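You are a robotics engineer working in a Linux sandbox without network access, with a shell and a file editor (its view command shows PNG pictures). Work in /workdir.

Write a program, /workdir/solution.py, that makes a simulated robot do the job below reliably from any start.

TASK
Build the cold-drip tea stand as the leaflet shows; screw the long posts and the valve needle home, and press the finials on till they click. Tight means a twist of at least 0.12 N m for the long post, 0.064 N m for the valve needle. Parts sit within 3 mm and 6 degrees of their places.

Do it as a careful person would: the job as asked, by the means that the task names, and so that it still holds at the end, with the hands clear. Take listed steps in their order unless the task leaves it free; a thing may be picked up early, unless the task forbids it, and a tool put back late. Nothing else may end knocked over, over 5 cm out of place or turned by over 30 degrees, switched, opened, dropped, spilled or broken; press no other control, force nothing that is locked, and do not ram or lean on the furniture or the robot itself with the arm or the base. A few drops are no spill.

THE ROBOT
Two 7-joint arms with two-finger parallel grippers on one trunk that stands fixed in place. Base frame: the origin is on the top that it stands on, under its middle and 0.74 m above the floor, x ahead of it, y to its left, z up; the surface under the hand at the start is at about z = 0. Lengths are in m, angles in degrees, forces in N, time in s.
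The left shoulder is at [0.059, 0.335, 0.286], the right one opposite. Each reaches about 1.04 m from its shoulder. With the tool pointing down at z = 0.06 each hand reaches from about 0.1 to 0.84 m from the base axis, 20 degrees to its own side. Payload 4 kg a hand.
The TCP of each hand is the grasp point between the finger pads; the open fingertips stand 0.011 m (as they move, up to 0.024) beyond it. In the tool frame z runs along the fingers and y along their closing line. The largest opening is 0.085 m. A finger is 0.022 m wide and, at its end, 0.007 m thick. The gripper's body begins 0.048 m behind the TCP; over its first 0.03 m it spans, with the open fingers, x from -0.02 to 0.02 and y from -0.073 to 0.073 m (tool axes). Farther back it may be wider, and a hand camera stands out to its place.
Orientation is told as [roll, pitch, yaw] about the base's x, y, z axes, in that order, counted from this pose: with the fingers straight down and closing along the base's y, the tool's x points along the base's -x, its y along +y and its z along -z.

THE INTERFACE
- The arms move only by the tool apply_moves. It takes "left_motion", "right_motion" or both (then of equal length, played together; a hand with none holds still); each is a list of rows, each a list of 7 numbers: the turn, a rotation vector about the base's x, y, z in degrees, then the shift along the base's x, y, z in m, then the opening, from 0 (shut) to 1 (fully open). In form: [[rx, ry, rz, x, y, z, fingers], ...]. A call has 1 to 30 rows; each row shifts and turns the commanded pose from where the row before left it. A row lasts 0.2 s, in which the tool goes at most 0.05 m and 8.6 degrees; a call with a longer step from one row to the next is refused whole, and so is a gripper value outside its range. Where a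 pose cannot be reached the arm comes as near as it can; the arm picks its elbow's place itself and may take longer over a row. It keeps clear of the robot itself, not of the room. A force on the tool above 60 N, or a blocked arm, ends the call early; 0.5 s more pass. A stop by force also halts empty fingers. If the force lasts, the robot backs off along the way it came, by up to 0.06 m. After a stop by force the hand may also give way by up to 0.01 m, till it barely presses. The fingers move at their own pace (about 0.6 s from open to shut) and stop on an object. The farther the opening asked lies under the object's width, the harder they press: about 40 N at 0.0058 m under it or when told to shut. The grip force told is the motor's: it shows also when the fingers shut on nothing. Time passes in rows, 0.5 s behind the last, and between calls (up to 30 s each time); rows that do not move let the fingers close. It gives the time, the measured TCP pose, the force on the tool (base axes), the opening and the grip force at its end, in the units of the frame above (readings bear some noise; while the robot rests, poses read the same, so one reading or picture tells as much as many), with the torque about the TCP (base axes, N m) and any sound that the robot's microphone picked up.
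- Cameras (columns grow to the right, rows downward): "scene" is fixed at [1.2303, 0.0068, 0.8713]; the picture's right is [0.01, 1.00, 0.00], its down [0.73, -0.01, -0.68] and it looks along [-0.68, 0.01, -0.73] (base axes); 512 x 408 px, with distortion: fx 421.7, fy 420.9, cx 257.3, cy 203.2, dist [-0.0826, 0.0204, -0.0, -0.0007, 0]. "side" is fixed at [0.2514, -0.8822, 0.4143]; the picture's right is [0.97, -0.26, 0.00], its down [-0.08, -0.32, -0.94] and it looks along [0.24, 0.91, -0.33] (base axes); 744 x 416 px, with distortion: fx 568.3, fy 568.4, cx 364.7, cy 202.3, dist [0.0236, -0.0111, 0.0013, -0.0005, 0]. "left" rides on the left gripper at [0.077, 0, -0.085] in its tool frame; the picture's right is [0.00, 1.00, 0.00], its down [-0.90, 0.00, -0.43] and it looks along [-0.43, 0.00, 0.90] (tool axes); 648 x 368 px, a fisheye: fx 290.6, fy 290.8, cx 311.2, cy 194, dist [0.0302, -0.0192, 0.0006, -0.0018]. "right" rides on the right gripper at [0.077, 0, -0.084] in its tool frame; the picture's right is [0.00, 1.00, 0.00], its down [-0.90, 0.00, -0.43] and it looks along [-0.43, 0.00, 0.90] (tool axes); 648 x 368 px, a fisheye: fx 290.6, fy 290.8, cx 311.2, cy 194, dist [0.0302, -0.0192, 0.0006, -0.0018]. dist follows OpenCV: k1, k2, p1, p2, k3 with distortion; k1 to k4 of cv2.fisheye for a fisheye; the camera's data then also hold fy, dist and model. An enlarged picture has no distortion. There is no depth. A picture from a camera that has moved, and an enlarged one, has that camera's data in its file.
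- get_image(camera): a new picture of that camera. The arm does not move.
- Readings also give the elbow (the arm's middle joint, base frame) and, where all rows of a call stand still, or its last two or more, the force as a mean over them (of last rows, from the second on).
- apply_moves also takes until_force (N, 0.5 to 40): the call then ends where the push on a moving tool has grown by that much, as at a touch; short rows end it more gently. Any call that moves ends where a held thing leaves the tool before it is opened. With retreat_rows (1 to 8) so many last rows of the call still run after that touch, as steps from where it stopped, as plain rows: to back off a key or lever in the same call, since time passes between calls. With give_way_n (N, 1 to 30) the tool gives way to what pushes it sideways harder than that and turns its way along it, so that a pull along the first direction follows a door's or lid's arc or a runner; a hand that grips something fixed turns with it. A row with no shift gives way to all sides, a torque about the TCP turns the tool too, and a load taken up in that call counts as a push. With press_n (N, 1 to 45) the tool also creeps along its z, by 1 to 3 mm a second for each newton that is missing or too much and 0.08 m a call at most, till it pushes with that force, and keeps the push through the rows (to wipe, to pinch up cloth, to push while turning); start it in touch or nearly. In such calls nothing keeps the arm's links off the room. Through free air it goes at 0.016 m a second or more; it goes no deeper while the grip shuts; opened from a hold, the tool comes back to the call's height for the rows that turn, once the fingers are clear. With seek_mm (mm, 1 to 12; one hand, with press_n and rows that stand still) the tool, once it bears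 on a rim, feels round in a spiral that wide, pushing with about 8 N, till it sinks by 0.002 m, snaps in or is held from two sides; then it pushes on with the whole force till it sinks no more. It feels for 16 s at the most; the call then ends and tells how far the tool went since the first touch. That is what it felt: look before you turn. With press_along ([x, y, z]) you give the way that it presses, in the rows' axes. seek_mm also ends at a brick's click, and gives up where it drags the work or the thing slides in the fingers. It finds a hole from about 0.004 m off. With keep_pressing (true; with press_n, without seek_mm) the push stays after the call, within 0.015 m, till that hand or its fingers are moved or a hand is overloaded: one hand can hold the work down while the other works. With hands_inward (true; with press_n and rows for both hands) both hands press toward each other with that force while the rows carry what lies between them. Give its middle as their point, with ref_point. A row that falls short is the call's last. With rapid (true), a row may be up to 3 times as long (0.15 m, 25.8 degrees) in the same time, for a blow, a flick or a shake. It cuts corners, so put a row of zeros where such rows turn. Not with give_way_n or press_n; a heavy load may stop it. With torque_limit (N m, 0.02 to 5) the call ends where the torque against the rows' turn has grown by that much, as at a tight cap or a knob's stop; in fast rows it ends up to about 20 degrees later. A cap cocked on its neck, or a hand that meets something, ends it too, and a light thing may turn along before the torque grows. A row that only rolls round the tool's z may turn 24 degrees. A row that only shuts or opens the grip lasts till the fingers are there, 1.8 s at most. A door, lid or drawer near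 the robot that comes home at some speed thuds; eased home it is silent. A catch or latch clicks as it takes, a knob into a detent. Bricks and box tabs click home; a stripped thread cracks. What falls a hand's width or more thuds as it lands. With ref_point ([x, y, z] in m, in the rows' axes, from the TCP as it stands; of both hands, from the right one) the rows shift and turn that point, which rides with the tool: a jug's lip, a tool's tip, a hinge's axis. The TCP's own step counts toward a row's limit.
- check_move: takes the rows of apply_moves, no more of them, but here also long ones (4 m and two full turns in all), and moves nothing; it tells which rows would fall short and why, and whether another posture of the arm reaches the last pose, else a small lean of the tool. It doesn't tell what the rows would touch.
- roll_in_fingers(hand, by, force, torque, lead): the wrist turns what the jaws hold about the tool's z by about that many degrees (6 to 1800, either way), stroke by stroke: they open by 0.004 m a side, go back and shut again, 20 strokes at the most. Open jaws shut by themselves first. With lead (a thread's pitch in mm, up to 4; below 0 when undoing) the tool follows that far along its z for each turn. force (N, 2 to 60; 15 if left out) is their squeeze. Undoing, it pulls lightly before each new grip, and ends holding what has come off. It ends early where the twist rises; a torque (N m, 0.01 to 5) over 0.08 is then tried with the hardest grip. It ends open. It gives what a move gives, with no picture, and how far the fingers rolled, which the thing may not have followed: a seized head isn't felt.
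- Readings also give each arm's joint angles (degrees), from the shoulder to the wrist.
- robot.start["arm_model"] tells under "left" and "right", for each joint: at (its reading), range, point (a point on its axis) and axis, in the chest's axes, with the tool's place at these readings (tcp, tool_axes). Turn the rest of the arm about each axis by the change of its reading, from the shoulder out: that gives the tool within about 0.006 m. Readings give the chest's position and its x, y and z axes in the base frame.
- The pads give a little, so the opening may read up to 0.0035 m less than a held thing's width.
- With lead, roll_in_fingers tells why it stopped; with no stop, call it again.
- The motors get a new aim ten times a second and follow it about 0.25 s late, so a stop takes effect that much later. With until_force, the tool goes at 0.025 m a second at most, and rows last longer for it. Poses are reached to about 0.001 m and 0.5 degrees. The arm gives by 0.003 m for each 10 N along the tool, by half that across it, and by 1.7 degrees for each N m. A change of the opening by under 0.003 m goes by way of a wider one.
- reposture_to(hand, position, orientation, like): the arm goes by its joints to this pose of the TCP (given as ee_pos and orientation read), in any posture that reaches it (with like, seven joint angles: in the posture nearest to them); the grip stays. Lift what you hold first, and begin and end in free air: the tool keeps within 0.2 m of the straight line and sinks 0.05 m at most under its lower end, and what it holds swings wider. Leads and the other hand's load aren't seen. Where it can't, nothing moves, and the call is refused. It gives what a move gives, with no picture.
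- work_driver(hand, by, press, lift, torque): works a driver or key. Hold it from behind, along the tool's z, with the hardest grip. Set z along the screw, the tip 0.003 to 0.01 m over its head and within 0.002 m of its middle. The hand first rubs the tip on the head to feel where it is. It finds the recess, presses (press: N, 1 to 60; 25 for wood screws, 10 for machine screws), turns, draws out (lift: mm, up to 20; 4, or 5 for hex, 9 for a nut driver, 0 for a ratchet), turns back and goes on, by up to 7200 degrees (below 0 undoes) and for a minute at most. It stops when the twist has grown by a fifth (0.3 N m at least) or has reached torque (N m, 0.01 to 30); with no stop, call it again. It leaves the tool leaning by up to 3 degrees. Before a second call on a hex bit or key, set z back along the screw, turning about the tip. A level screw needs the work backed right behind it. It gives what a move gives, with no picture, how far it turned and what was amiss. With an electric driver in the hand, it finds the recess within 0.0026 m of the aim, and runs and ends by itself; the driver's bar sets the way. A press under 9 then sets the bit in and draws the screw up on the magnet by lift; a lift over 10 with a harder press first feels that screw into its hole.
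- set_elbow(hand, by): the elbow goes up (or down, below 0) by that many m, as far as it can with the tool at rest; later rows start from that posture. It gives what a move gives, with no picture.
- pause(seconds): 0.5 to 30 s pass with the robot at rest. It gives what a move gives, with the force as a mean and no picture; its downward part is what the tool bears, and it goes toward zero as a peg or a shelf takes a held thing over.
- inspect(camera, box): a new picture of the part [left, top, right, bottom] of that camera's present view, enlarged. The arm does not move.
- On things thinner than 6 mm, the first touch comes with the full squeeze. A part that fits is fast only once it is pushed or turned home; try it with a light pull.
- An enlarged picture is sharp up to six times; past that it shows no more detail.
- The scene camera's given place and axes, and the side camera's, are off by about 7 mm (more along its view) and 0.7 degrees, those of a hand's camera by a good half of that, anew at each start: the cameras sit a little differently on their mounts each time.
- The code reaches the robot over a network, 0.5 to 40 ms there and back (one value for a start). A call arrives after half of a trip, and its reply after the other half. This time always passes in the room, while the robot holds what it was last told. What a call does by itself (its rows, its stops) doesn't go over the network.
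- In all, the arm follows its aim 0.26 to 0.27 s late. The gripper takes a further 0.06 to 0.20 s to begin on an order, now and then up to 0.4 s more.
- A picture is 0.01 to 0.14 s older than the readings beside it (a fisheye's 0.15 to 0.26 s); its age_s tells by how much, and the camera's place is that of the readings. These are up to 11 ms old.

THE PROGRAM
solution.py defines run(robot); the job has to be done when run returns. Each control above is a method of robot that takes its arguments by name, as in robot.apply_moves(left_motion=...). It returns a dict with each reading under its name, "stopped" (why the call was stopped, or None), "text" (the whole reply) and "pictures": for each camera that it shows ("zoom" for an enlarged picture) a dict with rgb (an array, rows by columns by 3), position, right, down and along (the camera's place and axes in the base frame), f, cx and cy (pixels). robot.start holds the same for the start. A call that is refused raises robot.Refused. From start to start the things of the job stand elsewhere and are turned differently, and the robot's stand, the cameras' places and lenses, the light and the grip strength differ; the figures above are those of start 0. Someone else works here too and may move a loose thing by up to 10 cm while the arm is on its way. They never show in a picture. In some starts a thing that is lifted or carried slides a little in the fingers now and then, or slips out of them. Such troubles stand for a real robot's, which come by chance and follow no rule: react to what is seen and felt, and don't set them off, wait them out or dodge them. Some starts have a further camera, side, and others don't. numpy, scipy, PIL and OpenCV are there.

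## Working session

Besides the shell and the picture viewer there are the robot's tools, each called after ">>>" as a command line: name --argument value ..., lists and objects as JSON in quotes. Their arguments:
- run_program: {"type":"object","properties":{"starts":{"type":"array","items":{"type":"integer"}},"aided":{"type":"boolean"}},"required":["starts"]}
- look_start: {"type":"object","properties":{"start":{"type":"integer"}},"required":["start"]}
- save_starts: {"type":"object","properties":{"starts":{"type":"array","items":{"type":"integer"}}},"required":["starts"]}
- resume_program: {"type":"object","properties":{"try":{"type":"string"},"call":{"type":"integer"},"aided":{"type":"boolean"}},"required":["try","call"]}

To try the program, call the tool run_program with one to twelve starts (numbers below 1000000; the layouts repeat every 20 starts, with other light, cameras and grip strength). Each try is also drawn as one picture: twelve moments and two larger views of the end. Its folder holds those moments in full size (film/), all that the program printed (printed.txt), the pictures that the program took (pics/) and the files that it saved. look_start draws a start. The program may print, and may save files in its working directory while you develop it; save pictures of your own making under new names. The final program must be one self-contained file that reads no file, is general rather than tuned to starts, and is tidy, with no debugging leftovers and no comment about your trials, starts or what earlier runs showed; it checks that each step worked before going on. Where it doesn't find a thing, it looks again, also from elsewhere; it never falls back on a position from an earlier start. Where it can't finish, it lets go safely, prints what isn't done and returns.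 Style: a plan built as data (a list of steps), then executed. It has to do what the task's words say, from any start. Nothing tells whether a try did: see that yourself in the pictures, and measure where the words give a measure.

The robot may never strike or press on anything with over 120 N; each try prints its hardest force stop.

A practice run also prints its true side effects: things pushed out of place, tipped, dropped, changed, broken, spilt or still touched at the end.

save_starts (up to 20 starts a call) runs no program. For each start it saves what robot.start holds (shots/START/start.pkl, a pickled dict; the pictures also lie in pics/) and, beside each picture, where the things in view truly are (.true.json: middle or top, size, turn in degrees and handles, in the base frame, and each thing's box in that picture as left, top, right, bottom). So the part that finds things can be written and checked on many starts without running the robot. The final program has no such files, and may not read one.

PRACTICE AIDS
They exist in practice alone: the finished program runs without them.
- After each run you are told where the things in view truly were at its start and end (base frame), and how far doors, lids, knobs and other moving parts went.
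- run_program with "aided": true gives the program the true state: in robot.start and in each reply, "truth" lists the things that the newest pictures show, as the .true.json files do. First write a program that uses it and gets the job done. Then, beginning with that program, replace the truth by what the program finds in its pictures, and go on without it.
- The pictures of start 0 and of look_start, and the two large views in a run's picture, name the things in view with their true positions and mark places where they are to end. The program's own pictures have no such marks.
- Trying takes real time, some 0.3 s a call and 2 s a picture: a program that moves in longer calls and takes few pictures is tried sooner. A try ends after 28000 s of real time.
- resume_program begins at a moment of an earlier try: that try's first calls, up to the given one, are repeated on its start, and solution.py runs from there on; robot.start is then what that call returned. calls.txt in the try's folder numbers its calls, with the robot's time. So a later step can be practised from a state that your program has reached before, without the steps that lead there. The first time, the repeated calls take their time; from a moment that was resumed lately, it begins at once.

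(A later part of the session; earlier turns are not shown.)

```bash
cd /workdir && cat src/m3_vision.py src/m6_ways.py
```

```text
# ---------------------------------------------------------------- pictures

# Mean and spread of log(red / green), log(blue / green) and log brightness, all relative to the mat.
COLOURS = {
    "mat": ((0.0, 0.0, -0.1), (0.02, 0.035, 0.3)),
    "table": ((0.19, -0.32, 0.2), (0.02, 0.03, 0.25)),
    "floor": ((0.24, -0.55, -0.4), (0.03, 0.06, 0.25)),
    "white": ((0.13, -0.18, 0.15), (0.025, 0.04, 0.3)),
    "paper": ((0.17, -0.225, 0.33), (0.015, 0.02, 0.2)),
    "black": ((0.13, -0.15, -1.0), (0.03, 0.04, 0.45)),
    "steel": ((0.08, -0.14, -0.55), (0.06, 0.1, 0.25)),
    "glass": ((0.05, -0.14, -0.05), (0.03, 0.05, 0.2)),
    "wood": ((0.36, -0.52, 0.15), (0.04, 0.07, 0.25)),
    "glossy wood": ((0.26, -0.31, 0.42), (0.04, 0.08, 0.15)),
    "shaded wood": ((0.35, -0.37, -0.4), (0.07, 0.13, 0.2)),
    "dark wood": ((0.3, -0.22, -0.9), (0.08, 0.1, 0.3)),
    "brass": ((0.36, -1.05, -0.45), (0.07, 0.22, 0.45)),
    "green": ((-0.33, -0.53, -0.7), (0.12, 0.1, 0.45)),
    "leaves": ((-0.06, -0.5, -0.5), (0.07, 0.1, 0.3)),
    "red": ((1.05, -0.24, -0.3), (0.28, 0.07, 0.4)),
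    "orange": ((0.75, -0.95, 0.0), (0.15, 0.22, 0.3)),
}


def log_colour(rgb):
    log = np.log(rgb + 8.0)
    return np.stack([log[..., 0] - log[..., 1], log[..., 2] - log[..., 1], log.mean(-1)], -1)


def mat_colour(views):
    """The colour of the mat, which is the large blue area in the views."""
    seen = np.concatenate([log_colour(v.image[::4, ::4])[v.clear[::2, ::2] > 0] for v in views])
    seen = seen[seen[:, 2] > np.median(seen[:, 2]) - 0.5]
    blueness = seen[:, 1] - seen[:, 0]
    return np.median(seen[blueness > np.percentile(blueness, 96) - 0.08], 0)


@dataclass
class Camera:
    """What is learnt about a hand's camera: how it sits on its mount, and how it sees the mat."""
    mount: np.ndarray = field(default_factory=lambda: np.eye(4))
    mat_colour: np.ndarray = None
    sightings: list = field(default_factory=list)  # views of the plinth, with its pose in them


def camera_pose(picture):
    axes = np.stack([picture[k] for k in ("right", "down", "along")], 1)
    return pose(Rotation.from_matrix(axes).as_matrix(), picture["position"])


class View:
    """An enlarged picture from a hand's camera, taken with the tool at this pose and opening.

    Maps of what its pixels show have half its size.
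    """

    def __init__(self, picture, camera, tool, width):
        self.camera, self.tool, self.width = camera, tool, width
        self.focal, self.centre = picture["f"], np.array([picture["cx"], picture["cy"]])
        self.given = camera_pose(picture)
        self.image = cv2.GaussianBlur(np.ascontiguousarray(picture["rgb"], np.uint8), (0, 0), 0.8)
        self.mask_hand()

    @property
    def pose(self):
        return self.given @ self.camera.mount

    @property
    def eye(self):
        return self.pose[:3, 3]

    def mask_hand(self):
        """Marks the pixels that show the room, rather than the picture's border or the hand."""
        self.clear = np.zeros(self.image[::2, ::2].shape[:2], np.uint8)
        self.clear[2:-2, 2:-2] = 1
        for block in hand_blocks(self.width)[:7]:
            self.paint(self.clear, apply(self.tool, block), 0, int(self.focal / 100) + 1)

    def paint(self, mask, points, value, border):
        """Fills the outline of the points in a map."""
        hull = cv2.convexHull(np.round(np.clip(self.project(points) / 2, -3000, 3000)).astype(np.int32))
        cv2.fillConvexPoly(mask, hull, value)
        cv2.polylines(mask, [hull], True, value, border)

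    def project(self, points, camera=None):
        """Where points of the base frame lie in the picture."""
        p = apply(inverse(self.pose if camera is None else camera), points)
        return p[..., :2] / np.maximum(p[..., 2:], 0.01) * self.focal + self.centre

    def read(self, values, uv):
        """A map's values at the picture's pixels uv."""
        at = np.clip(uv / 2 + 0.5, 0, np.array(values.shape[::-1]) - 1).astype(int)
        return values[at[..., 1], at[..., 0]]

    def lay_flat(self, values, grid, z):
        """A map's values at the points of a grid at the height z."""
        corner, step = grid[0, 0], grid[1, 1] - grid[0, 0]
        plane = np.array([[0, step[0], corner[0]], [step[1], 0, corner[1]], [0, 0, z], [0, 0, 1]])
        lens = np.array([[self.focal, 0, self.centre[0]], [0, self.focal, self.centre[1]], [0, 0, 2]])
        return cv2.warpPerspective(values, lens @ inverse(self.pose)[:3] @ plane, grid.shape[1::-1],
                                   flags=cv2.INTER_NEAREST | cv2.WARP_INVERSE_MAP)

    @cached_property
    def colours(self):
        """For each of the COLOURS, a map of how likely each pixel shows it (0 to 255)."""
        seen = log_colour(cv2.pyrDown(np.float32(self.image))) - np.float32(self.camera.mat_colour)
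        odds = {name: np.exp(-0.5 * np.sum(((seen - np.float32(mean)) / np.float32(spread)) ** 2, -1))
                / np.sqrt(np.prod(spread), dtype=np.float32) for name, (mean, spread) in COLOURS.items()}
        total = sum(odds.values()) + 0.2
        return {name: cv2.GaussianBlur(np.uint8(255 * value / total), (3, 3), 0.5) for name, value in odds.items()}

    def likeness(self, colours):
        return sum(np.float32(self.colours[name]) for name in colours) * self.clear / 255

    def shows(self, uv):
        return self.read(self.clear, uv) > 0

    def shows_points(self, points, uv):
        """The same for points at these pixels; the fingers cannot hide what lies between them."""
        framed = np.all((uv > 4) & (uv < np.array(self.image.shape[1::-1]) - 4), -1)
        between = np.abs((points - self.tool[:3, 3]) @ self.tool[:3, 1]) < self.width / 2 - MM
        return self.shows(uv) | framed & between

    def sample(self, uv):
        uv = np.float32(uv)
        return np.float32(cv2.remap(self.image, uv[..., 0], uv[..., 1], cv2.INTER_LINEAR, None, cv2.BORDER_REPLICATE))


@dataclass
class Edges:
    """The edge points of a shape that a view shows, and where and how clearly they were found in it."""
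    view: View
    point: np.ndarray  # in the shape's frame
    pixel: np.ndarray
    across: np.ndarray
    metres: np.ndarray  # a pixel's size there
    length: np.ndarray  # of the edge that the point stands for, as it is seen
    strength: np.ndarray = None

    def errors(self, place, camera=None):
        uv = self.view.project(apply(place, self.point), camera)
        return np.sum((uv - self.pixel) * self.across, 1) * self.metres

    def distinct_length(self):
        """The lengths, shared out where several edges run together in the picture."""
        size = 5 * MM
        cell = np.round(self.pixel * self.metres.sum() / max(len(self.metres), 1) / size) @ [1, 10000]
        cell = np.unique(cell, return_inverse=True)[1]
        return self.length * np.minimum(1, 1.1 * size / np.bincount(cell, self.length)[cell])


class Fit(NamedTuple):
    """A pose laid on pictures, the share of the shape's edges that were found, and the length of all of them."""
    place: np.ndarray
    quality: float
    length: float

    @property
    def evidence(self):
        """Edges that are found speak for the pose, and those that are missing against it."""
        return self.length * (self.quality - 0.35)


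def edges_in_view(view, shape, place, screens=()):
    """The edges that the shape would show at that place, behind the screens (shape, pose)."""
    index = shape.visible_edges(apply(inverse(place), view.eye))
    points = apply(place, shape.point[index])
    uv = view.project(points)
    along = view.project(points + shape.tangent[index] @ place[:3, :3].T) - uv
    metres = (points - view.eye) @ view.pose[:3, 2] / view.focal
    length = np.linalg.norm(along, axis=1) * metres
    keep = view.shows_points(points, uv) & (length > 0.2 * np.linalg.norm(shape.tangent[index], axis=1))
    for other, other_place in screens:
        back = inverse(other_place)
        keep[keep] = ~other.blocks(apply(back, points[keep]), apply(back, view.eye))
    across = unit(along[keep])[:, ::-1] * [1, -1]
    return Edges(view, shape.point[index[keep]], uv[keep], across, metres[keep], length[keep], np.zeros(keep.sum()))


def match_edges(view, shape, place, spread, screens=()):
    """Looks across each edge of the shape, about spread metres far, for an edge in the picture that runs alike."""
    edges = edges_in_view(view, shape, place, screens)
    if not len(edges.point):
        return edges
    sigma = max(spread / np.median(edges.metres), 1.0)
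    step = max(0.5, sigma / 12)
    offsets = np.arange(-int(2.5 * sigma / step) - 3, int(2.5 * sigma / step) + 4) * step
    line = edges.pixel[:, None] + edges.across[:, None] * offsets[:, None]
    aside = (edges.across[:, ::-1] * [1, -1])[:, None] * 1.5
    left, middle, right = (view.sample(line + k * aside) for k in (-1, 0, 1))
    colours = (left + middle + right) / 3
    slope = np.linalg.norm(colours[:, 2:] - colours[:, :-2], axis=2) / (2 * step)
    slope -= np.linalg.norm(left - right, axis=2)[:, 1:-1] / 3
    slope /= 40 + colours[:, 1:-1].mean(2)
    peak = (slope[:, 1:-1] > slope[:, :-2]) & (slope[:, 1:-1] >= slope[:, 2:])
    merit = peak * np.minimum(slope[:, 1:-1], 0.15) * np.exp(-0.5 * (offsets[2:-2] / sigma) ** 2)
    best, row = merit.argmax(1) + 1, np.arange(len(line))
    a, b, c = slope[row, best - 1], slope[row, best], slope[row, best + 1]
    offset = offsets[best + 1] + step * np.clip(0.5 * (a - c) / (a - 2 * b + c - 1e-9), -0.5, 0.5)
    edges.pixel = edges.pixel + edges.across * offset[:, None]
    edges.strength = np.clip((b - 0.01) / 0.04, 0, 1) * (merit.max(1) > 0)
    return edges


def best_shift(shape, views, place, axes, reach, screens=(), steps=8):
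    """The pose shifted along two axes, by up to reach, to where the pictures have most of the shape's edges."""
    span = np.linspace(-reach, reach, 2 * steps + 1)
    shifts = (span[:, None, None] * axes[0] + span[:, None] * axes[1]).reshape(-1, 3)
    merit = np.zeros(len(shifts))
    for view in views:
        edges = edges_in_view(view, shape, place, screens)
        if len(edges.point):
            points = apply(place, edges.point[::2])[:, None] + shifts
            uv = view.project(points)
            half = max(0.6 * reach / steps / np.median(edges.metres), 1.0) * edges.across[::2, None]
            a, b = view.sample(uv + half), view.sample(uv - half)
            contrast = np.linalg.norm(a - b, axis=2) / (40 + (a + b).mean(2) / 2)
            merit += np.average(np.minimum(contrast, 0.3) * view.shows_points(points, uv), 0, edges.length[::2])
    return moved(place, shifts[np.argmax(merit * (1 - 0.05 * np.linalg.norm(shifts, axis=1) / reach))])


def robust_step(errors, strength, count, spread, prior=None):
    """One Gauss-Newton step; errors(step) and prior(step) give residuals, the latter in sigmas."""
    probes = np.eye(count) * 1e-5
    now = errors(np.zeros(count))
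    slopes = np.stack([errors(p) - now for p in probes], 1) / 1e-5
    weight = strength / (1 + (now / (0.6 * spread)) ** 2) ** 2 / (2 * spread) ** 2
    normal, pull = slopes.T @ (slopes * weight[:, None]), slopes.T @ (weight * now)
    if prior:
        off = prior(np.zeros(count))
        bend = np.stack([prior(p) - off for p in probes], 1) / 1e-5
        normal, pull = normal + bend.T @ bend, pull + bend.T @ off
    return -np.linalg.solve(normal + np.eye(count) * 1e2, pull)


def fit_pose(shape, views, start, sigma, frame=None, spreads=(3, 2, 1.5, 1, 0.6, 0.4), screens=(), slack=0.6 * MM):
    """Lays the shape on the pictures' edges.

    sigma tells how far it may shift (mm) and turn (degrees) from start, along the axes of frame.
    """
    frame = pose(None, apply(start, shape.middle)) if frame is None else frame
    scale = np.maximum(sigma, 1e-3) * np.repeat([MM, np.pi / 180], 3)
    local, state = inverse(frame) @ start, np.zeros(6)

    def placed(step):
        return frame @ nudged(np.eye(4), state + step) @ local

    for spread in spreads:
        matches = [match_edges(view, shape, placed(0), spread * MM, screens) for view in views]
        strength = np.concatenate([m.strength for m in matches])
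        if len(strength) < 8:
            return Fit(start, 0.0, 0.0)

        def errors(step):
            return np.concatenate([m.errors(placed(step)) for m in matches])

        for _ in range(2):
            state = state + robust_step(errors, strength, 6, spread * MM, lambda step: (state + step) / scale)
    limit = np.concatenate([np.maximum(slack, 0.9 * m.metres) for m in matches])
    length, found = np.concatenate([m.distinct_length() for m in matches]), np.abs(errors(0)) < limit
    return Fit(placed(0), np.average(np.minimum(2 * strength, 1) * found, weights=length), length.sum())


def calibrate(camera, views, plinth):
    """Finds the camera's seat on its mount from these and earlier views of the plinth.

    Returns the plinth's pose, or None if the views do not show it there.
    """
    sightings, before = [*camera.sightings, (views, plinth)], camera.mount
    scale = np.repeat([5 * MM, np.radians(0.5)], 3)
    state = np.r_[before[:3, 3], np.radians(turn_between(np.eye(4), before)), np.zeros(3 * len(sightings))]

    def placed(step):
        """The mount, and the plinth's pose in each sighting."""
        mount, shifts = (state + step)[:6], (state + step)[6:].reshape(-1, 3)
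        return nudged(np.eye(4), mount), [nudged(place, [x, y, 0, 0, 0, yaw])
                                          for (_, place), (x, y, yaw) in zip(sightings, shifts)]

    def errors(step):
        mount, places = placed(step)
        return np.concatenate([m.errors(places[k], m.view.given @ mount) for k, m in matches])

    for spread in (6, 5, 4, 3, 2, 1.5, 1, 0.7, 0.5, 0.4, 0.3)[3 * bool(camera.sightings):]:
        camera.mount, places = placed(0)
        matches = [(k, match_edges(view, SHAPES["plinth"], places[k], spread * MM))
                   for k, (seen, _) in enumerate(sightings) for view in seen]
        strength = np.concatenate([m.strength for _, m in matches])
        for _ in range(2):
            state += robust_step(errors, strength, len(state), spread * MM, lambda step: (state + step)[:6] / scale)
    camera.mount, places = placed(0)
    if fit_pose(SHAPES["plinth"], views, places[-1], np.zeros(6), spreads=(0.4,)).quality < 0.45:
        camera.mount = before
        return None
    camera.sightings.append((views, places[-1]))
    return places[-1]
# ---------------------------------------------------------------- ways and grasps

STANDOFF = 0.065
CRUISE = 0.15


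def cheapest(options, *surcharges):
    """Yields the options, given as (cost, option), by rising cost; surcharges are worked out only as needed."""
    heap = sorted((cost, k, 0, option) for k, (cost, option) in enumerate(options) if cost < np.inf)
    while heap:
        cost, k, stage, option = heapq.heappop(heap)
        if stage == len(surcharges):
            yield cost, option
            continue
        cost += surcharges[stage](option)
        if cost < np.inf:
            heapq.heappush(heap, (cost, k, stage + 1, option))


def column(foot, height, step=0.02):
    """Poses from height above foot down to it."""
    return [moved(foot, UP * z) for z in np.linspace(height, 0, int(height / step) + 2)]


def ways(start, goal, cruise):
    """Paths from start to goal that rise, cross over and come down, the plainest first."""
    a, b = start[:3, 3], goal[:3, 3]
    swing = unit(np.cross(start[:3, 2], goal[:3, 2])) * np.radians(angle(start[:3, 2], goal[:3, 2]))
    twist = heading(inverse(nudged(start, np.r_[0, 0, 0, swing])) @ goal)
    across, near = unit(np.cross(UP, b - a)), np.linalg.norm((b - a)[:2]) < 0.08
    levels = [0.0] * int(near) + [cruise] + [z for z in (0.24, 0.3, 0.36, 0.42, 0.48) if z > cruise + 0.02] + [0.0]
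    bends = [(0, 1, 0), (0.35, 1, 0), (0, 0.65, 0), (0.35, 0.65, 0), (0.3, 0.7, 0.15), (0.3, 0.7, -0.15)]
    for level, (first, last, aside), spin in itertools.product(levels, bends, (twist, twist - 360 * np.sign(twist))):
        vias = [(np.maximum(a + s * (b - a), [-np.inf, -np.inf, level]) + aside * across, s) for s in (first, last)]
        path, degrees = [], abs(spin) + np.degrees(np.linalg.norm(swing))
        for (p, s), (q, t) in itertools.pairwise([(a, 0), *vias, (b, 1)]):
            count = int(np.ceil(max(np.linalg.norm(q - p) / 0.04, degrees * (t - s) / 8) - 1e-6))
            for share in np.linspace(0, 1, count + 1)[bool(not path):] if count else ():
                done = s + share * (t - s)
                path.append(nudged(start @ turn("z", spin * done), np.r_[p + share * (q - p) - a, swing * done]))
        yield spin, path or [goal]


class Room:
    """The things that an arm has to keep clear of; it may come nearer to them by slack."""

    FAR = 0.02

    def __init__(self, things, slack=0.0):
        self.things, self.slack = things, slack
        corners = [apply(thing.pose, thing.shape.hull) for thing in things]
        self.low = np.array([c.min(0) - t.margin for c, t in zip(corners, things)]) - 1.5 * self.FAR
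        self.high = np.array([c.max(0) + t.margin for c, t in zip(corners, things)]) + 1.5 * self.FAR

    def gaps(self, points, radii, extra=0.0):
        """For each thing near the balls: how much room is left between them and it."""
        points, radii = points.reshape(-1, 3), np.broadcast_to(radii, points.shape[:-1]).ravel()
        low, high = self.low - extra, self.high + extra
        for k in np.flatnonzero(np.all((low < points.max(0)) & (high > points.min(0)), 1)):
            thing, near = self.things[k], np.flatnonzero(points[:, 2] < high[k, 2])
            near = near[np.all((points[near] > low[k]) & (points[near] < high[k]), 1)]
            if len(near):
                gaps = thing.shape.gap(apply(inverse(thing.pose), points[near])) - radii[near]
                yield gaps.min() - thing.margin + self.slack

    def clearance(self, poses, cloud):
        return list(self.gaps(np.array([apply(p, cloud[:, :3]) for p in poses]), cloud[:, 3]))

    def crowding(self, poses, cloud):
        """A cost that grows as the cloud, at these poses, comes near to things; infinite if it meets one."""
        gaps = np.array(self.clearance(poses, cloud))
        return np.inf if np.any(gaps < 0) else np.sum(np.maximum(1 - gaps / 0.015, 0) ** 2)

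    def route(self, model, joints, start, goal, cloud, then=(), accept=None):
        """A free path to goal from which the arm can go on through the poses then, and its last joints."""
        cruise = CRUISE - min(np.min(cloud[:, :3] @ p[2, :3]) for p in (start, goal))
        ends = [min(self.clearance([p], cloud), default=self.FAR) - 2 * MM for p in (start, goal)]
        stuck = {}
        for spin, path in ways(start, goal, cruise):
            if stuck.get(spin, 0) > 7:
                continue
            postures = model.trace(joints, [*path, *then])
            if postures is None:
                stuck[spin] = stuck.get(spin, 0) + 1
            elif self.passes(model, [start, *path], postures, cloud, ends) and (not accept or accept([*path, *then])):
                return path, postures[-1]
        return None

    def passes(self, model, path, postures, cloud, ends):
        """Whether hand and arm keep a safe gap all along; near the ends the gap there is enough."""
        points = np.array([apply(p, cloud[:, :3]) for p in path])
        points = np.concatenate([points, (points[1:] + points[:-1]) / 2])
        safe = 0.015
        for end, gap in zip((points[0], points[len(path) - 1]), ends):
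            safe = np.minimum(safe, gap + 0.2 * np.linalg.norm(points - end, axis=2))
        bones = np.array([model.bones(joints) for joints in postures[::2] + postures[-1:]])
        return (all(gap > 0 for gap in self.gaps(points, cloud[:, 3] + safe))
                and all(gap > 0 for gap in self.gaps(bones, 0.055, extra=0.04)))


@dataclass
class Grasp:
    """A way to take a part: its pose (spun to suit), its pose in the tool's frame, and the fingers' opening."""
    place: np.ndarray
    held: np.ndarray
    opening: float
    tilt: float
    from_home: bool = False  # whether the arm has to set out from home

    @property
    def tool(self):
        return self.place @ inverse(self.held)


@cache
def pad_places(name, tilt, up):
    """For a hand that leans by tilt from the part's axis: its axes, the places of its TCP that hold, and how well.

    up is the direction in the part's frame that points up as it is put down.
    """
    width, low, high, lowest = np.array(GRIPS[name]) * MM
    tip, axes, hull = fingertip(width), (turn("y", tilt) @ DOWN)[:3, :3], SHAPES[name].hull
    tcp = np.insert(cells((-0.012, low - 0.02), (0.0121, high + 0.03), 0.0005).reshape(-1, 2)[::3], 1, 0, 1)
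    tcp -= (tip - 0.008) * axes[:, 2]
    on_pad = (UP * np.linspace(low, high, 24)[:, None] - tcp[:, None]) @ axes
    touching = (np.abs(on_pad[..., 0]) < PAD_HALF_WIDTH - 2 * MM) & (np.abs(on_pad[..., 2] - tip + 0.016) < 0.016)
    contact, share = touching.mean(1) * (high - low), touching / (touching.sum(1, keepdims=True) + 1e-6)
    floor = lowest if up[2] > 0.9 else np.min(hull @ up) + 2 * MM
    fits = ((contact > min(4 * MM, 0.6 * (high - low)))
            & (np.min(hull @ axes[:, 2]) - tcp @ axes[:, 2] > -PALM)
            & (tcp @ up + np.min(finger_ends(width) @ axes.T @ up) > floor))
    merit = (np.minimum(contact / min(0.028, high - low), 1)
             - np.sum(share * (25 * np.abs(on_pad[..., 0]) + 0.3 * (on_pad[..., 2] > tip - 3 * MM)), 1))
    return pose(axes), tcp[fits], merit[fits]


def grasps(part, tilts, up, table):
    """Yields (cost, Grasp) for hands that lean by the tilts from the part's axis, from all sides."""
    width, low, high, _ = np.array(GRIPS[part.name]) * MM
    level = np.degrees(np.arctan2(part.pose[2, 1], part.pose[2, 0]))
    spins = (0, 180) if part.name == "shelf" else level + np.arange(0, 360, 15)
    ends = (1, -1) if high - low > 0.05 and part.tilt > 30 else (1,)
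    for tilt in tilts:
        axes, tcp, merit = pad_places(part.name, tilt, tuple(np.round(up, 3)))
        for spin, spare in itertools.product(spins, (0.018, 0.01)):
            place, opening = part.pose @ turn("z", spin), min(width + spare, WIDEST)
            tool = place @ axes
            lean = angle(tool[:3, 2], -UP)
            if lean > 58 or not len(tcp):
                continue
            tips = np.concatenate([finger_ends(width), finger_ends(opening)]) @ tool[:3, :3].T
            tips = apply(place, tcp)[:, None] + tips
            clear = np.all(tips[..., 2] > MAT_TOP * (table.inset(tips[..., :2]) > -3 * MM) + 1.5 * MM, 1)
            for end in ends if clear.any() else ():
                best = np.where(clear, merit + end * tcp[:, 2], -np.inf).argmax()
                cost = (lean + abs(tilt)) / 35 + 2 * (1 - merit[best]) + 2 * abs(tool[2, 1])
                yield (cost + 0.7 * (spare < 0.015) + 0.5 * (end < 0),
                       Grasp(place, inverse(moved(axes, tcp[best])), opening, tilt))


def viewpoints(arm, target, azimuth, reach, side, slant=0):
    """Yields (cost, tool pose) from which the camera sees the target from about that far, that side and aslant."""
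    outward = unit((target - arm.model.shoulder) * [1, 1, 0])
    for lean, spin, extra in itertools.product((0, 15, -15, 30, 45), (0, 25, -25, 50, -50), (0, 0.06, 0.15)):
        axes = turn(np.cross(outward, UP), lean) @ turn("z", azimuth + side + spin) @ DOWN @ turn("y", -slant)
        tool = shift(*target) @ axes @ shift(-0.04, 0, 0.085 - reach - extra)
        yield abs(lean) / 20 + abs(spin) / 30 + extra * 12 + arm.model.strain(tool), tool
```

```bash
cd /workdir && cat src/m1_shapes.py src/m2_parts.py src/m2b_hand.py
```

```text
# ---------------------------------------------------------------- shapes

class Solid:
    """A profile of (radius, height) in mm, swept round an axis or, with core, round a rectangle.

    look names the colours that it shows; a solid with no look is a hole in the solids before it.
    """

    CELL = 0.25 * MM
    BORDER = 4 * MM

    def __init__(self, profile, look, at=(0, 0), core=(0, 0)):
        self.profile = np.array(profile, float) * MM
        self.at = np.array([*at, 0.0]) * MM
        self.core = np.array(core, float) * MM
        self.look, self.hole, self.glass = look, not look, "glass" in look
        self.origin = np.array([0.0, self.profile[:, 1].min() - self.BORDER])
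        extent = self.profile.max(0) + self.BORDER - self.origin
        mask = np.zeros(np.ceil(extent[::-1] / self.CELL).astype(int), np.uint8)
        cv2.fillPoly(mask, [np.round((self.profile - self.origin) / self.CELL).astype(np.int32)], 1)
        self.field = self.CELL * (cv2.distanceTransform(1 - mask, cv2.DIST_L2, 5)
                                  - cv2.distanceTransform(mask, cv2.DIST_L2, 5))

    def gap(self, points):
        """The signed distance of points from the surface."""
        p = points - self.at
        r = np.hypot(np.maximum(np.abs(p[..., 0]) - self.core[0], 0),
                     np.maximum(np.abs(p[..., 1]) - self.core[1], 0)) / self.CELL
        z = (p[..., 2] - self.origin[1]) / self.CELL
        col = np.minimum(r, self.field.shape[1] - 1)
        row = np.clip(z, 0, self.field.shape[0] - 1)
        near = self.field[(row + 0.5).astype(int), (col + 0.5).astype(int)]
        return near + self.CELL * np.hypot(r - col, z - row)

    def outline(self, radius):
        """Points on the swept-round line, their outward directions and their spacing."""
        if not self.core.any():
            count = int(np.clip(radius / MM * 3, 12, 64))
            a = np.arange(count) * 2 * np.pi / count
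            return np.zeros((count, 3)), np.stack([np.cos(a), np.sin(a), 0 * a], 1), radius * a[1]
        centres, outs = [], []
        for axis, side in itertools.product((0, 1), (-1, 1)):
            span = self.core[1 - axis] - 2 * MM
            for along in np.linspace(-span, span, int(span / MM / 2.5) + 2):
                centres.append(np.insert([along, 0.0], axis, side * self.core[axis]))
                outs.append(np.eye(3)[axis] * side)
        return np.array(centres), np.array(outs), 5 * MM

    def edges(self):
        """Rows of point, the stretch of edge that it stands for, and the normals of the faces that meet there."""
        ends = np.roll(self.profile, -1, 0)
        normals = unit(ends - self.profile)[:, ::-1] * [1, -1]
        rows = []

        def lift(out, v):
            return out * v[0] + UP * v[1]

        for k, (corner, end) in enumerate(zip(self.profile, ends)):
            before, after = normals[k - 1], normals[k]
            if self.hole:
                if not corner[0]:
                    continue
                before, after = (np.array([0, 1.0 if corner[1] > MM else -1.0]), np.array([-1.0, 0]))
            if corner[0] > 0:
                centre, out, spacing = self.outline(corner[0])
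                rows.append([centre + lift(out, corner), np.cross(UP, out) * spacing,
                             lift(out, before), lift(out, after)])
            if self.hole or self.core.any() or min(corner[0], end[0]) == 0 or after[0] < 0.2:
                continue
            a = np.arange(48) * np.pi / 24
            out, left, right = (np.stack([np.cos(a + d), np.sin(a + d), 0 * a], 1)
                                for d in (0, -np.pi / 48, np.pi / 48))
            count = int(np.ceil(np.linalg.norm(end - corner) / (2.5 * MM)))
            for s in (np.arange(count) + 0.5) / count:
                rows.append([lift(out, corner + s * (end - corner)), lift(out, (end - corner) / count),
                             lift(left, after), lift(right, after)])
        rows = np.concatenate([np.stack(row, 1) for row in rows])
        rows[:, 0] += self.at
        return rows


class Shape:
    """A part made of solids; its origin is the middle of its foot and its z points up."""

    def __init__(self, *solids):
        self.solids = solids
        self.take_edges([solid.edges() for solid in solids])

    def take_edges(self, rows):
        self.edges = np.concatenate(rows)
        self.point, self.tangent, self.normal_a, self.normal_b = self.edges.swapaxes(0, 1)
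        self.crease = np.sum(self.normal_a * self.normal_b, 1) < 0.5
        self.height = self.point[:, 2].max()
        self.radius = np.hypot(*self.point[:, :2].T).max()
        self.middle = UP * self.height / 2
        self.reach = np.linalg.norm(self.point - self.middle, axis=1).max()

    @cached_property
    def hull(self):
        """A few points over the part's outside."""
        return thinned(self.point, 6 * MM)

    @cached_property
    def swatches(self):
        """Points spread inside the part, by the look that they have."""
        draw = np.random.default_rng(0)
        found = {}
        for solid in self.solids:
            if not solid.hole:
                half = solid.core + solid.profile[:, 0].max()
                low, high = np.r_[-half, solid.profile[:, 1].min()], np.r_[half, solid.profile[:, 1].max()]
                points = solid.at + draw.uniform(low, high, (4000, 3))
                inside = points[np.maximum(solid.gap(points), self.gap(points)) < -1.2 * MM]
                count = 6 if found else 36
                found.setdefault(solid.look, []).extend(spread_out(inside, count))
        return {look: np.array(points) for look, points in found.items()}

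    def gap(self, points, opaque=False):
        """The signed distance of points (in the part's frame) from the part."""
        out = np.full(points.shape[:-1], np.inf)
        for solid in self.solids:
            if solid.hole:
                out = np.maximum(out, -solid.gap(points))
            elif not (opaque and solid.glass):
                out = np.minimum(out, solid.gap(points))
        return out

    def blocks(self, points, eye):
        """Which of the points (in the part's frame) the part hides from the eye."""
        ray = unit(eye - points)
        to_middle = self.middle - points
        along = np.sum(ray * to_middle, 1)
        half = np.sqrt(np.maximum(self.reach ** 2 - np.sum(to_middle ** 2, 1) + along ** 2, 0))
        depth = np.maximum(along - half, 0.8 * MM)
        hidden = np.zeros(len(points), bool)
        live = np.flatnonzero(depth < along + half)
        for _ in range(40):
            if not len(live):
                break
            gap = self.gap(points[live] + ray[live] * depth[live, None], opaque=True)
            hidden[live] = gap < -0.6 * MM
            depth[live] += np.maximum(gap, MM)
            live = live[~hidden[live] & (depth[live] < (along + half)[live])]
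        return hidden

    def visible_edges(self, eye):
        """The indices of the edge points that show from the eye (in the part's frame)."""
        ray = eye - self.point
        front_a = np.sum(ray * self.normal_a, 1) > 0
        front_b = np.sum(ray * self.normal_b, 1) > 0
        index = np.flatnonzero((front_a != front_b) | (front_a & self.crease))
        return index[~self.blocks(self.point[index], eye)]


class Assembly(Shape):
    """Shapes that are joined at fixed poses."""

    def __init__(self, members):
        self.members = [(shape, inverse(place)) for shape, place in members]
        self.take_edges([shape.edges @ place[:3, :3].T + np.outer([1, 0, 0, 0], place[:3, 3])
                         for shape, place in members])

    def gap(self, points, opaque=False):
        return np.min([shape.gap(apply(back, points), opaque) for shape, back in self.members], 0)


def thinned(points, spacing):
    """One of the points for each cube of that size."""
    return points[np.unique(np.round(points / spacing), axis=0, return_index=True)[1]]


def spread_out(points, count):
    """So many of the points, chosen far from one another."""
    chosen, gaps = [], np.linalg.norm(points - points[0], axis=1)
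    for _ in range(count):
        chosen.append(points[gaps.argmax()])
        gaps = np.minimum(gaps, np.linalg.norm(points - chosen[-1], axis=1))
    return np.array(chosen)


def rod(radius, low, high, bevel=0.0):
    """The profile of a cylinder whose upper rim may be bevelled."""
    rim = [(radius, high - bevel), (radius - bevel, high)] if bevel else [(radius, high)]
    return [(0, low), (radius, low), *rim, (0, high)]


def tube(inner, outer, low, high):
    return [(inner, low), (outer, low), (outer, high), (inner, high)]


WOOD, BRASS, HOLE = ("wood", "glossy wood"), ("brass",), ()
POST_X = 75
OBLONG = ("plinth", "shelf")

SHAPES = {
    "plinth": Shape(Solid([(0, 0), (0.5, 0), (2, 1.5), (2, 14.8), (0.8, 16), (0, 16)], WOOD, core=(98, 53)),
                    Solid(tube(31, 34, 16, 19), BRASS),
                    *(Solid(rod(3, 16, 27, 0.8), BRASS, at=(x, 0)) for x in (POST_X, -POST_X))),
    "shelf": Shape(Solid(rod(1, 0, 10), WOOD, core=(94, 28)), Solid(rod(23, 0, 10), HOLE),
                   *(Solid(rod(4.6, 0, 10), HOLE, at=(x, 0)) for x in (POST_X, -POST_X))),
    "long post": Shape(Solid(rod(11, 0, 100), (*WOOD, "shaded wood", "dark wood")),
                       Solid(rod(4, 100, 120, 1), BRASS)),
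    "short post": Shape(Solid(rod(11, 0, 70), ("dark wood", "shaded wood")), Solid(rod(4, 70, 87, 1), BRASS)),
    "coaster": Shape(Solid(rod(29, 0, 12), ("wood",))),
    "beaker": Shape(Solid([(0, 0), (27, 0), (27, 64), (24, 64), (24, 5), (0, 5)], ("white",))),
    "dripper": Shape(Solid([(0, 0), (21.7, 0), (21.7, 24), (27, 24), (27, 50), (23, 50), (18, 4), (0, 4)],
                           ("green",))),
    "strainer": Shape(Solid([(0, 0), (15.5, 0), (17.5, 2), (17.5, 36.5), (26, 36.5), (26, 44.7), (15.5, 44.7),
                             (15.5, 35.5), (0, 35.5)], ("white", "steel", "black", "leaves")),
                      Solid(rod(15.5, 31, 35.5), ("leaves",))),
    "spreader": Shape(Solid([(0, 0), (13.7, 0), (13.7, 6), (22, 6), (22, 9), (7, 9), (7, 23), (0, 23)], ("red",))),
    "finial": Shape(Solid([(0, 9), (4.3, 9), (4.3, 1), (5.4, 1), (5.4, 0), (10.3, 0), (10.8, 1), (10.8, 8.3),
                           (10.4, 8.6), (10.8, 8.9), (10.8, 12.6), (8.1, 17.6), (3.5, 19.7), (0, 20)], BRASS)),
    "tank": Shape(Solid([(0, 0), (21, 0), (21, 9), (28, 9), (28, 75), (25, 75), (25, 12), (0, 12)], ("glass",)),
                  Solid(rod(11.7, 12, 26), BRASS)),
    "lid": Shape(Solid([(11, 0), (24, 0), (24, 6), (28, 6), (28, 15.5), (27, 16.5), (11, 16.5)],
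                       ("black", "steel"))),
    "needle": Shape(Solid([(0, 70), (9, 70), (9, 86.5), (7.2, 90), (0, 90)], ("orange",)),
                    Solid(rod(3, 0, 70), BRASS)),
    "leaflet": Shape(Solid(rod(1, -8, 1), ("paper",), core=(212, 153))),
    "table": Shape(Solid(rod(2, -200, 0), ("table",), core=(1200, 1200))),
    "pillar": Shape(Solid(rod(60, 0, 340), ("white",))),
    "mast": Shape(Solid(rod(60, 0, 700), ("steel",))),
    "joint": Shape(Solid([(0, -50), (35, -35), (50, 0), (35, 35), (0, 50)], ("white",))),
    "peg": Shape(Solid(rod(4, 0, 12), ("steel",))),
    "holder": Shape(Solid(rod(10, 0, 42), WOOD)),
}

# For each part, in mm: its width where it is gripped, the heights between which it has that width,
# and the height that the fingers must stay above as it is seated.
GRIPS = {
    "plinth": (68, 16, 19, 16.3),
    "shelf": (58, 0, 10, -3),
    "long post": (22, 0, 100, 30),
    "short post": (22, 0, 70, 20),
    "coaster": (58, 0, 12, 5.5),
    "beaker": (54, 0, 64, 10),
    "dripper": (54, 24, 50, 29),
    "strainer": (52, 36.5, 44.7, 38),
    "spreader": (14, 9, 23, 11.5),
    "finial": (22, 0, 13, 2.5),
    "tank": (56, 9, 75, 20),
    "lid": (56, 6, 16, 8.5),
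    "needle": (18, 70, 88, 69),
}


@dataclass(eq=False)
class Thing:
    """A shape at a pose, from which the hand keeps a margin away."""
    name: str
    pose: np.ndarray = None
    shape: Shape = None
    margin: float = 2.5 * MM
    score: float = 1.0  # how surely it was seen there; 0 when it is lost
    known: bool = False  # whether it is clear how it lies
    hemmed_in: bool = False  # whether no grasp was found for it when last tried

    def __post_init__(self):
        self.shape = self.shape or SHAPES[self.name]

    @property
    def middle(self):
        return apply(self.pose, self.shape.middle)

    @property
    def tilt(self):
        return angle(self.pose[:3, 2], UP)

    @property
    def width(self):
        return GRIPS[self.name][0] * MM

    @property
    def waist(self):
        """The middle of the stretch where it is gripped, in its own frame."""
        return UP * np.mean(GRIPS[self.name][1:3]) * MM

    def lose(self):
        self.score, self.known = 0.0, False
# ---------------------------------------------------------------- the hand

DOWN = pose(np.diag([-1.0, 1.0, -1.0]))
WIDEST = 0.085
PAD_HALF_WIDTH = 0.011
PALM = 0.043


def fingertip(width):
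    """How far the fingertips stand beyond the TCP at this opening."""
    return np.sqrt(0.05715 ** 2 - (width / 2 - 0.005) ** 2) - 0.0321


def finger_ends(width):
    """The corners of the fingers' ends in the tool's frame."""
    return np.array([(x, side * (width / 2 + y), fingertip(width)) for x in (-PAD_HALF_WIDTH, PAD_HALF_WIDTH)
                     for y in (0, 7 * MM) for side in (-1, 1)])


def hand_blocks(width):
    """Convex blocks (corner lists, tool frame) that make up the hand: two fingers first, then the rest."""
    y, tip, shut = width / 2 / MM, fingertip(width) / MM, 1 - width / WIDEST

    def prism(low, high, outline, side=1):
        return np.array([(x, side * b, c) for x in (low, high) for b, c in outline]) * MM

    def box(low, high, half, top, bottom):
        return prism(low, high, [(-half, top), (half, top), (half, bottom), (-half, bottom)])

    def barrel(radius, top, bottom):
        return np.array([(radius * np.cos(a), radius * np.sin(a), z)
                         for a in np.arange(12) * np.pi / 6 for z in (top, bottom)]) * MM

    finger = [(y, tip), (y + 7, tip), (y + 14, tip - 30), (y, tip - 38)]
    knuckle = [(y, tip - 38), (y + 14, tip - 30), (y + 32, tip - 47), (y + 32, tip - 56), (y + 2, tip - 50)]
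    link = [(y + 2, tip - 46), (y + 32, tip - 52), (70 - 7 * shut, -90 + 24 * shut), (30, -92), (8, -76)]
    return [*(prism(-half, half, outline, side) for half, outline in ((11, finger), (14, knuckle), (19.5, link))
              for side in (-1, 1)),
            box(-22, 22, 20, -50, -90), box(-37, 37, 38, -70, -100), barrel(39, -85, -230), barrel(50, -230, -355),
            box(35, 90, 22, -83, -125), box(35, 82, 46, -122, -158), box(-59, -30, 16, -68, -112)]


@cache
def hand_cloud(millimetres):
    """Balls (x, y, z, radius) over the hand's surface at this opening."""
    balls = []
    for k, block in enumerate(hand_blocks(millimetres * MM)):
        spacing, radius = np.array((4, 0) if k < 2 else (9, 2) if k < 7 else (30, 8) if k == 9 else (16, 5)) * MM
        shares = np.array([(i, j, 16 - i - j) for i in range(17) for j in range(17 - i)]) / 16
        faces = (shares @ block[ConvexHull(block).simplices]).reshape(-1, 3)
        points = thinned(np.concatenate([block, faces]), spacing)
        balls.append(np.c_[points, np.full(len(points), radius)])
    return np.concatenate(balls)


def tool_cloud(width, shape=None, held=None):
    """Balls over the hand and over a part that it holds at the pose held (in the tool's frame)."""
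    hand = hand_cloud(round(width / MM))
    if shape is None:
        return hand
    points = apply(held, shape.hull)
    return np.concatenate([hand, np.c_[points, np.zeros(len(points))]])
```

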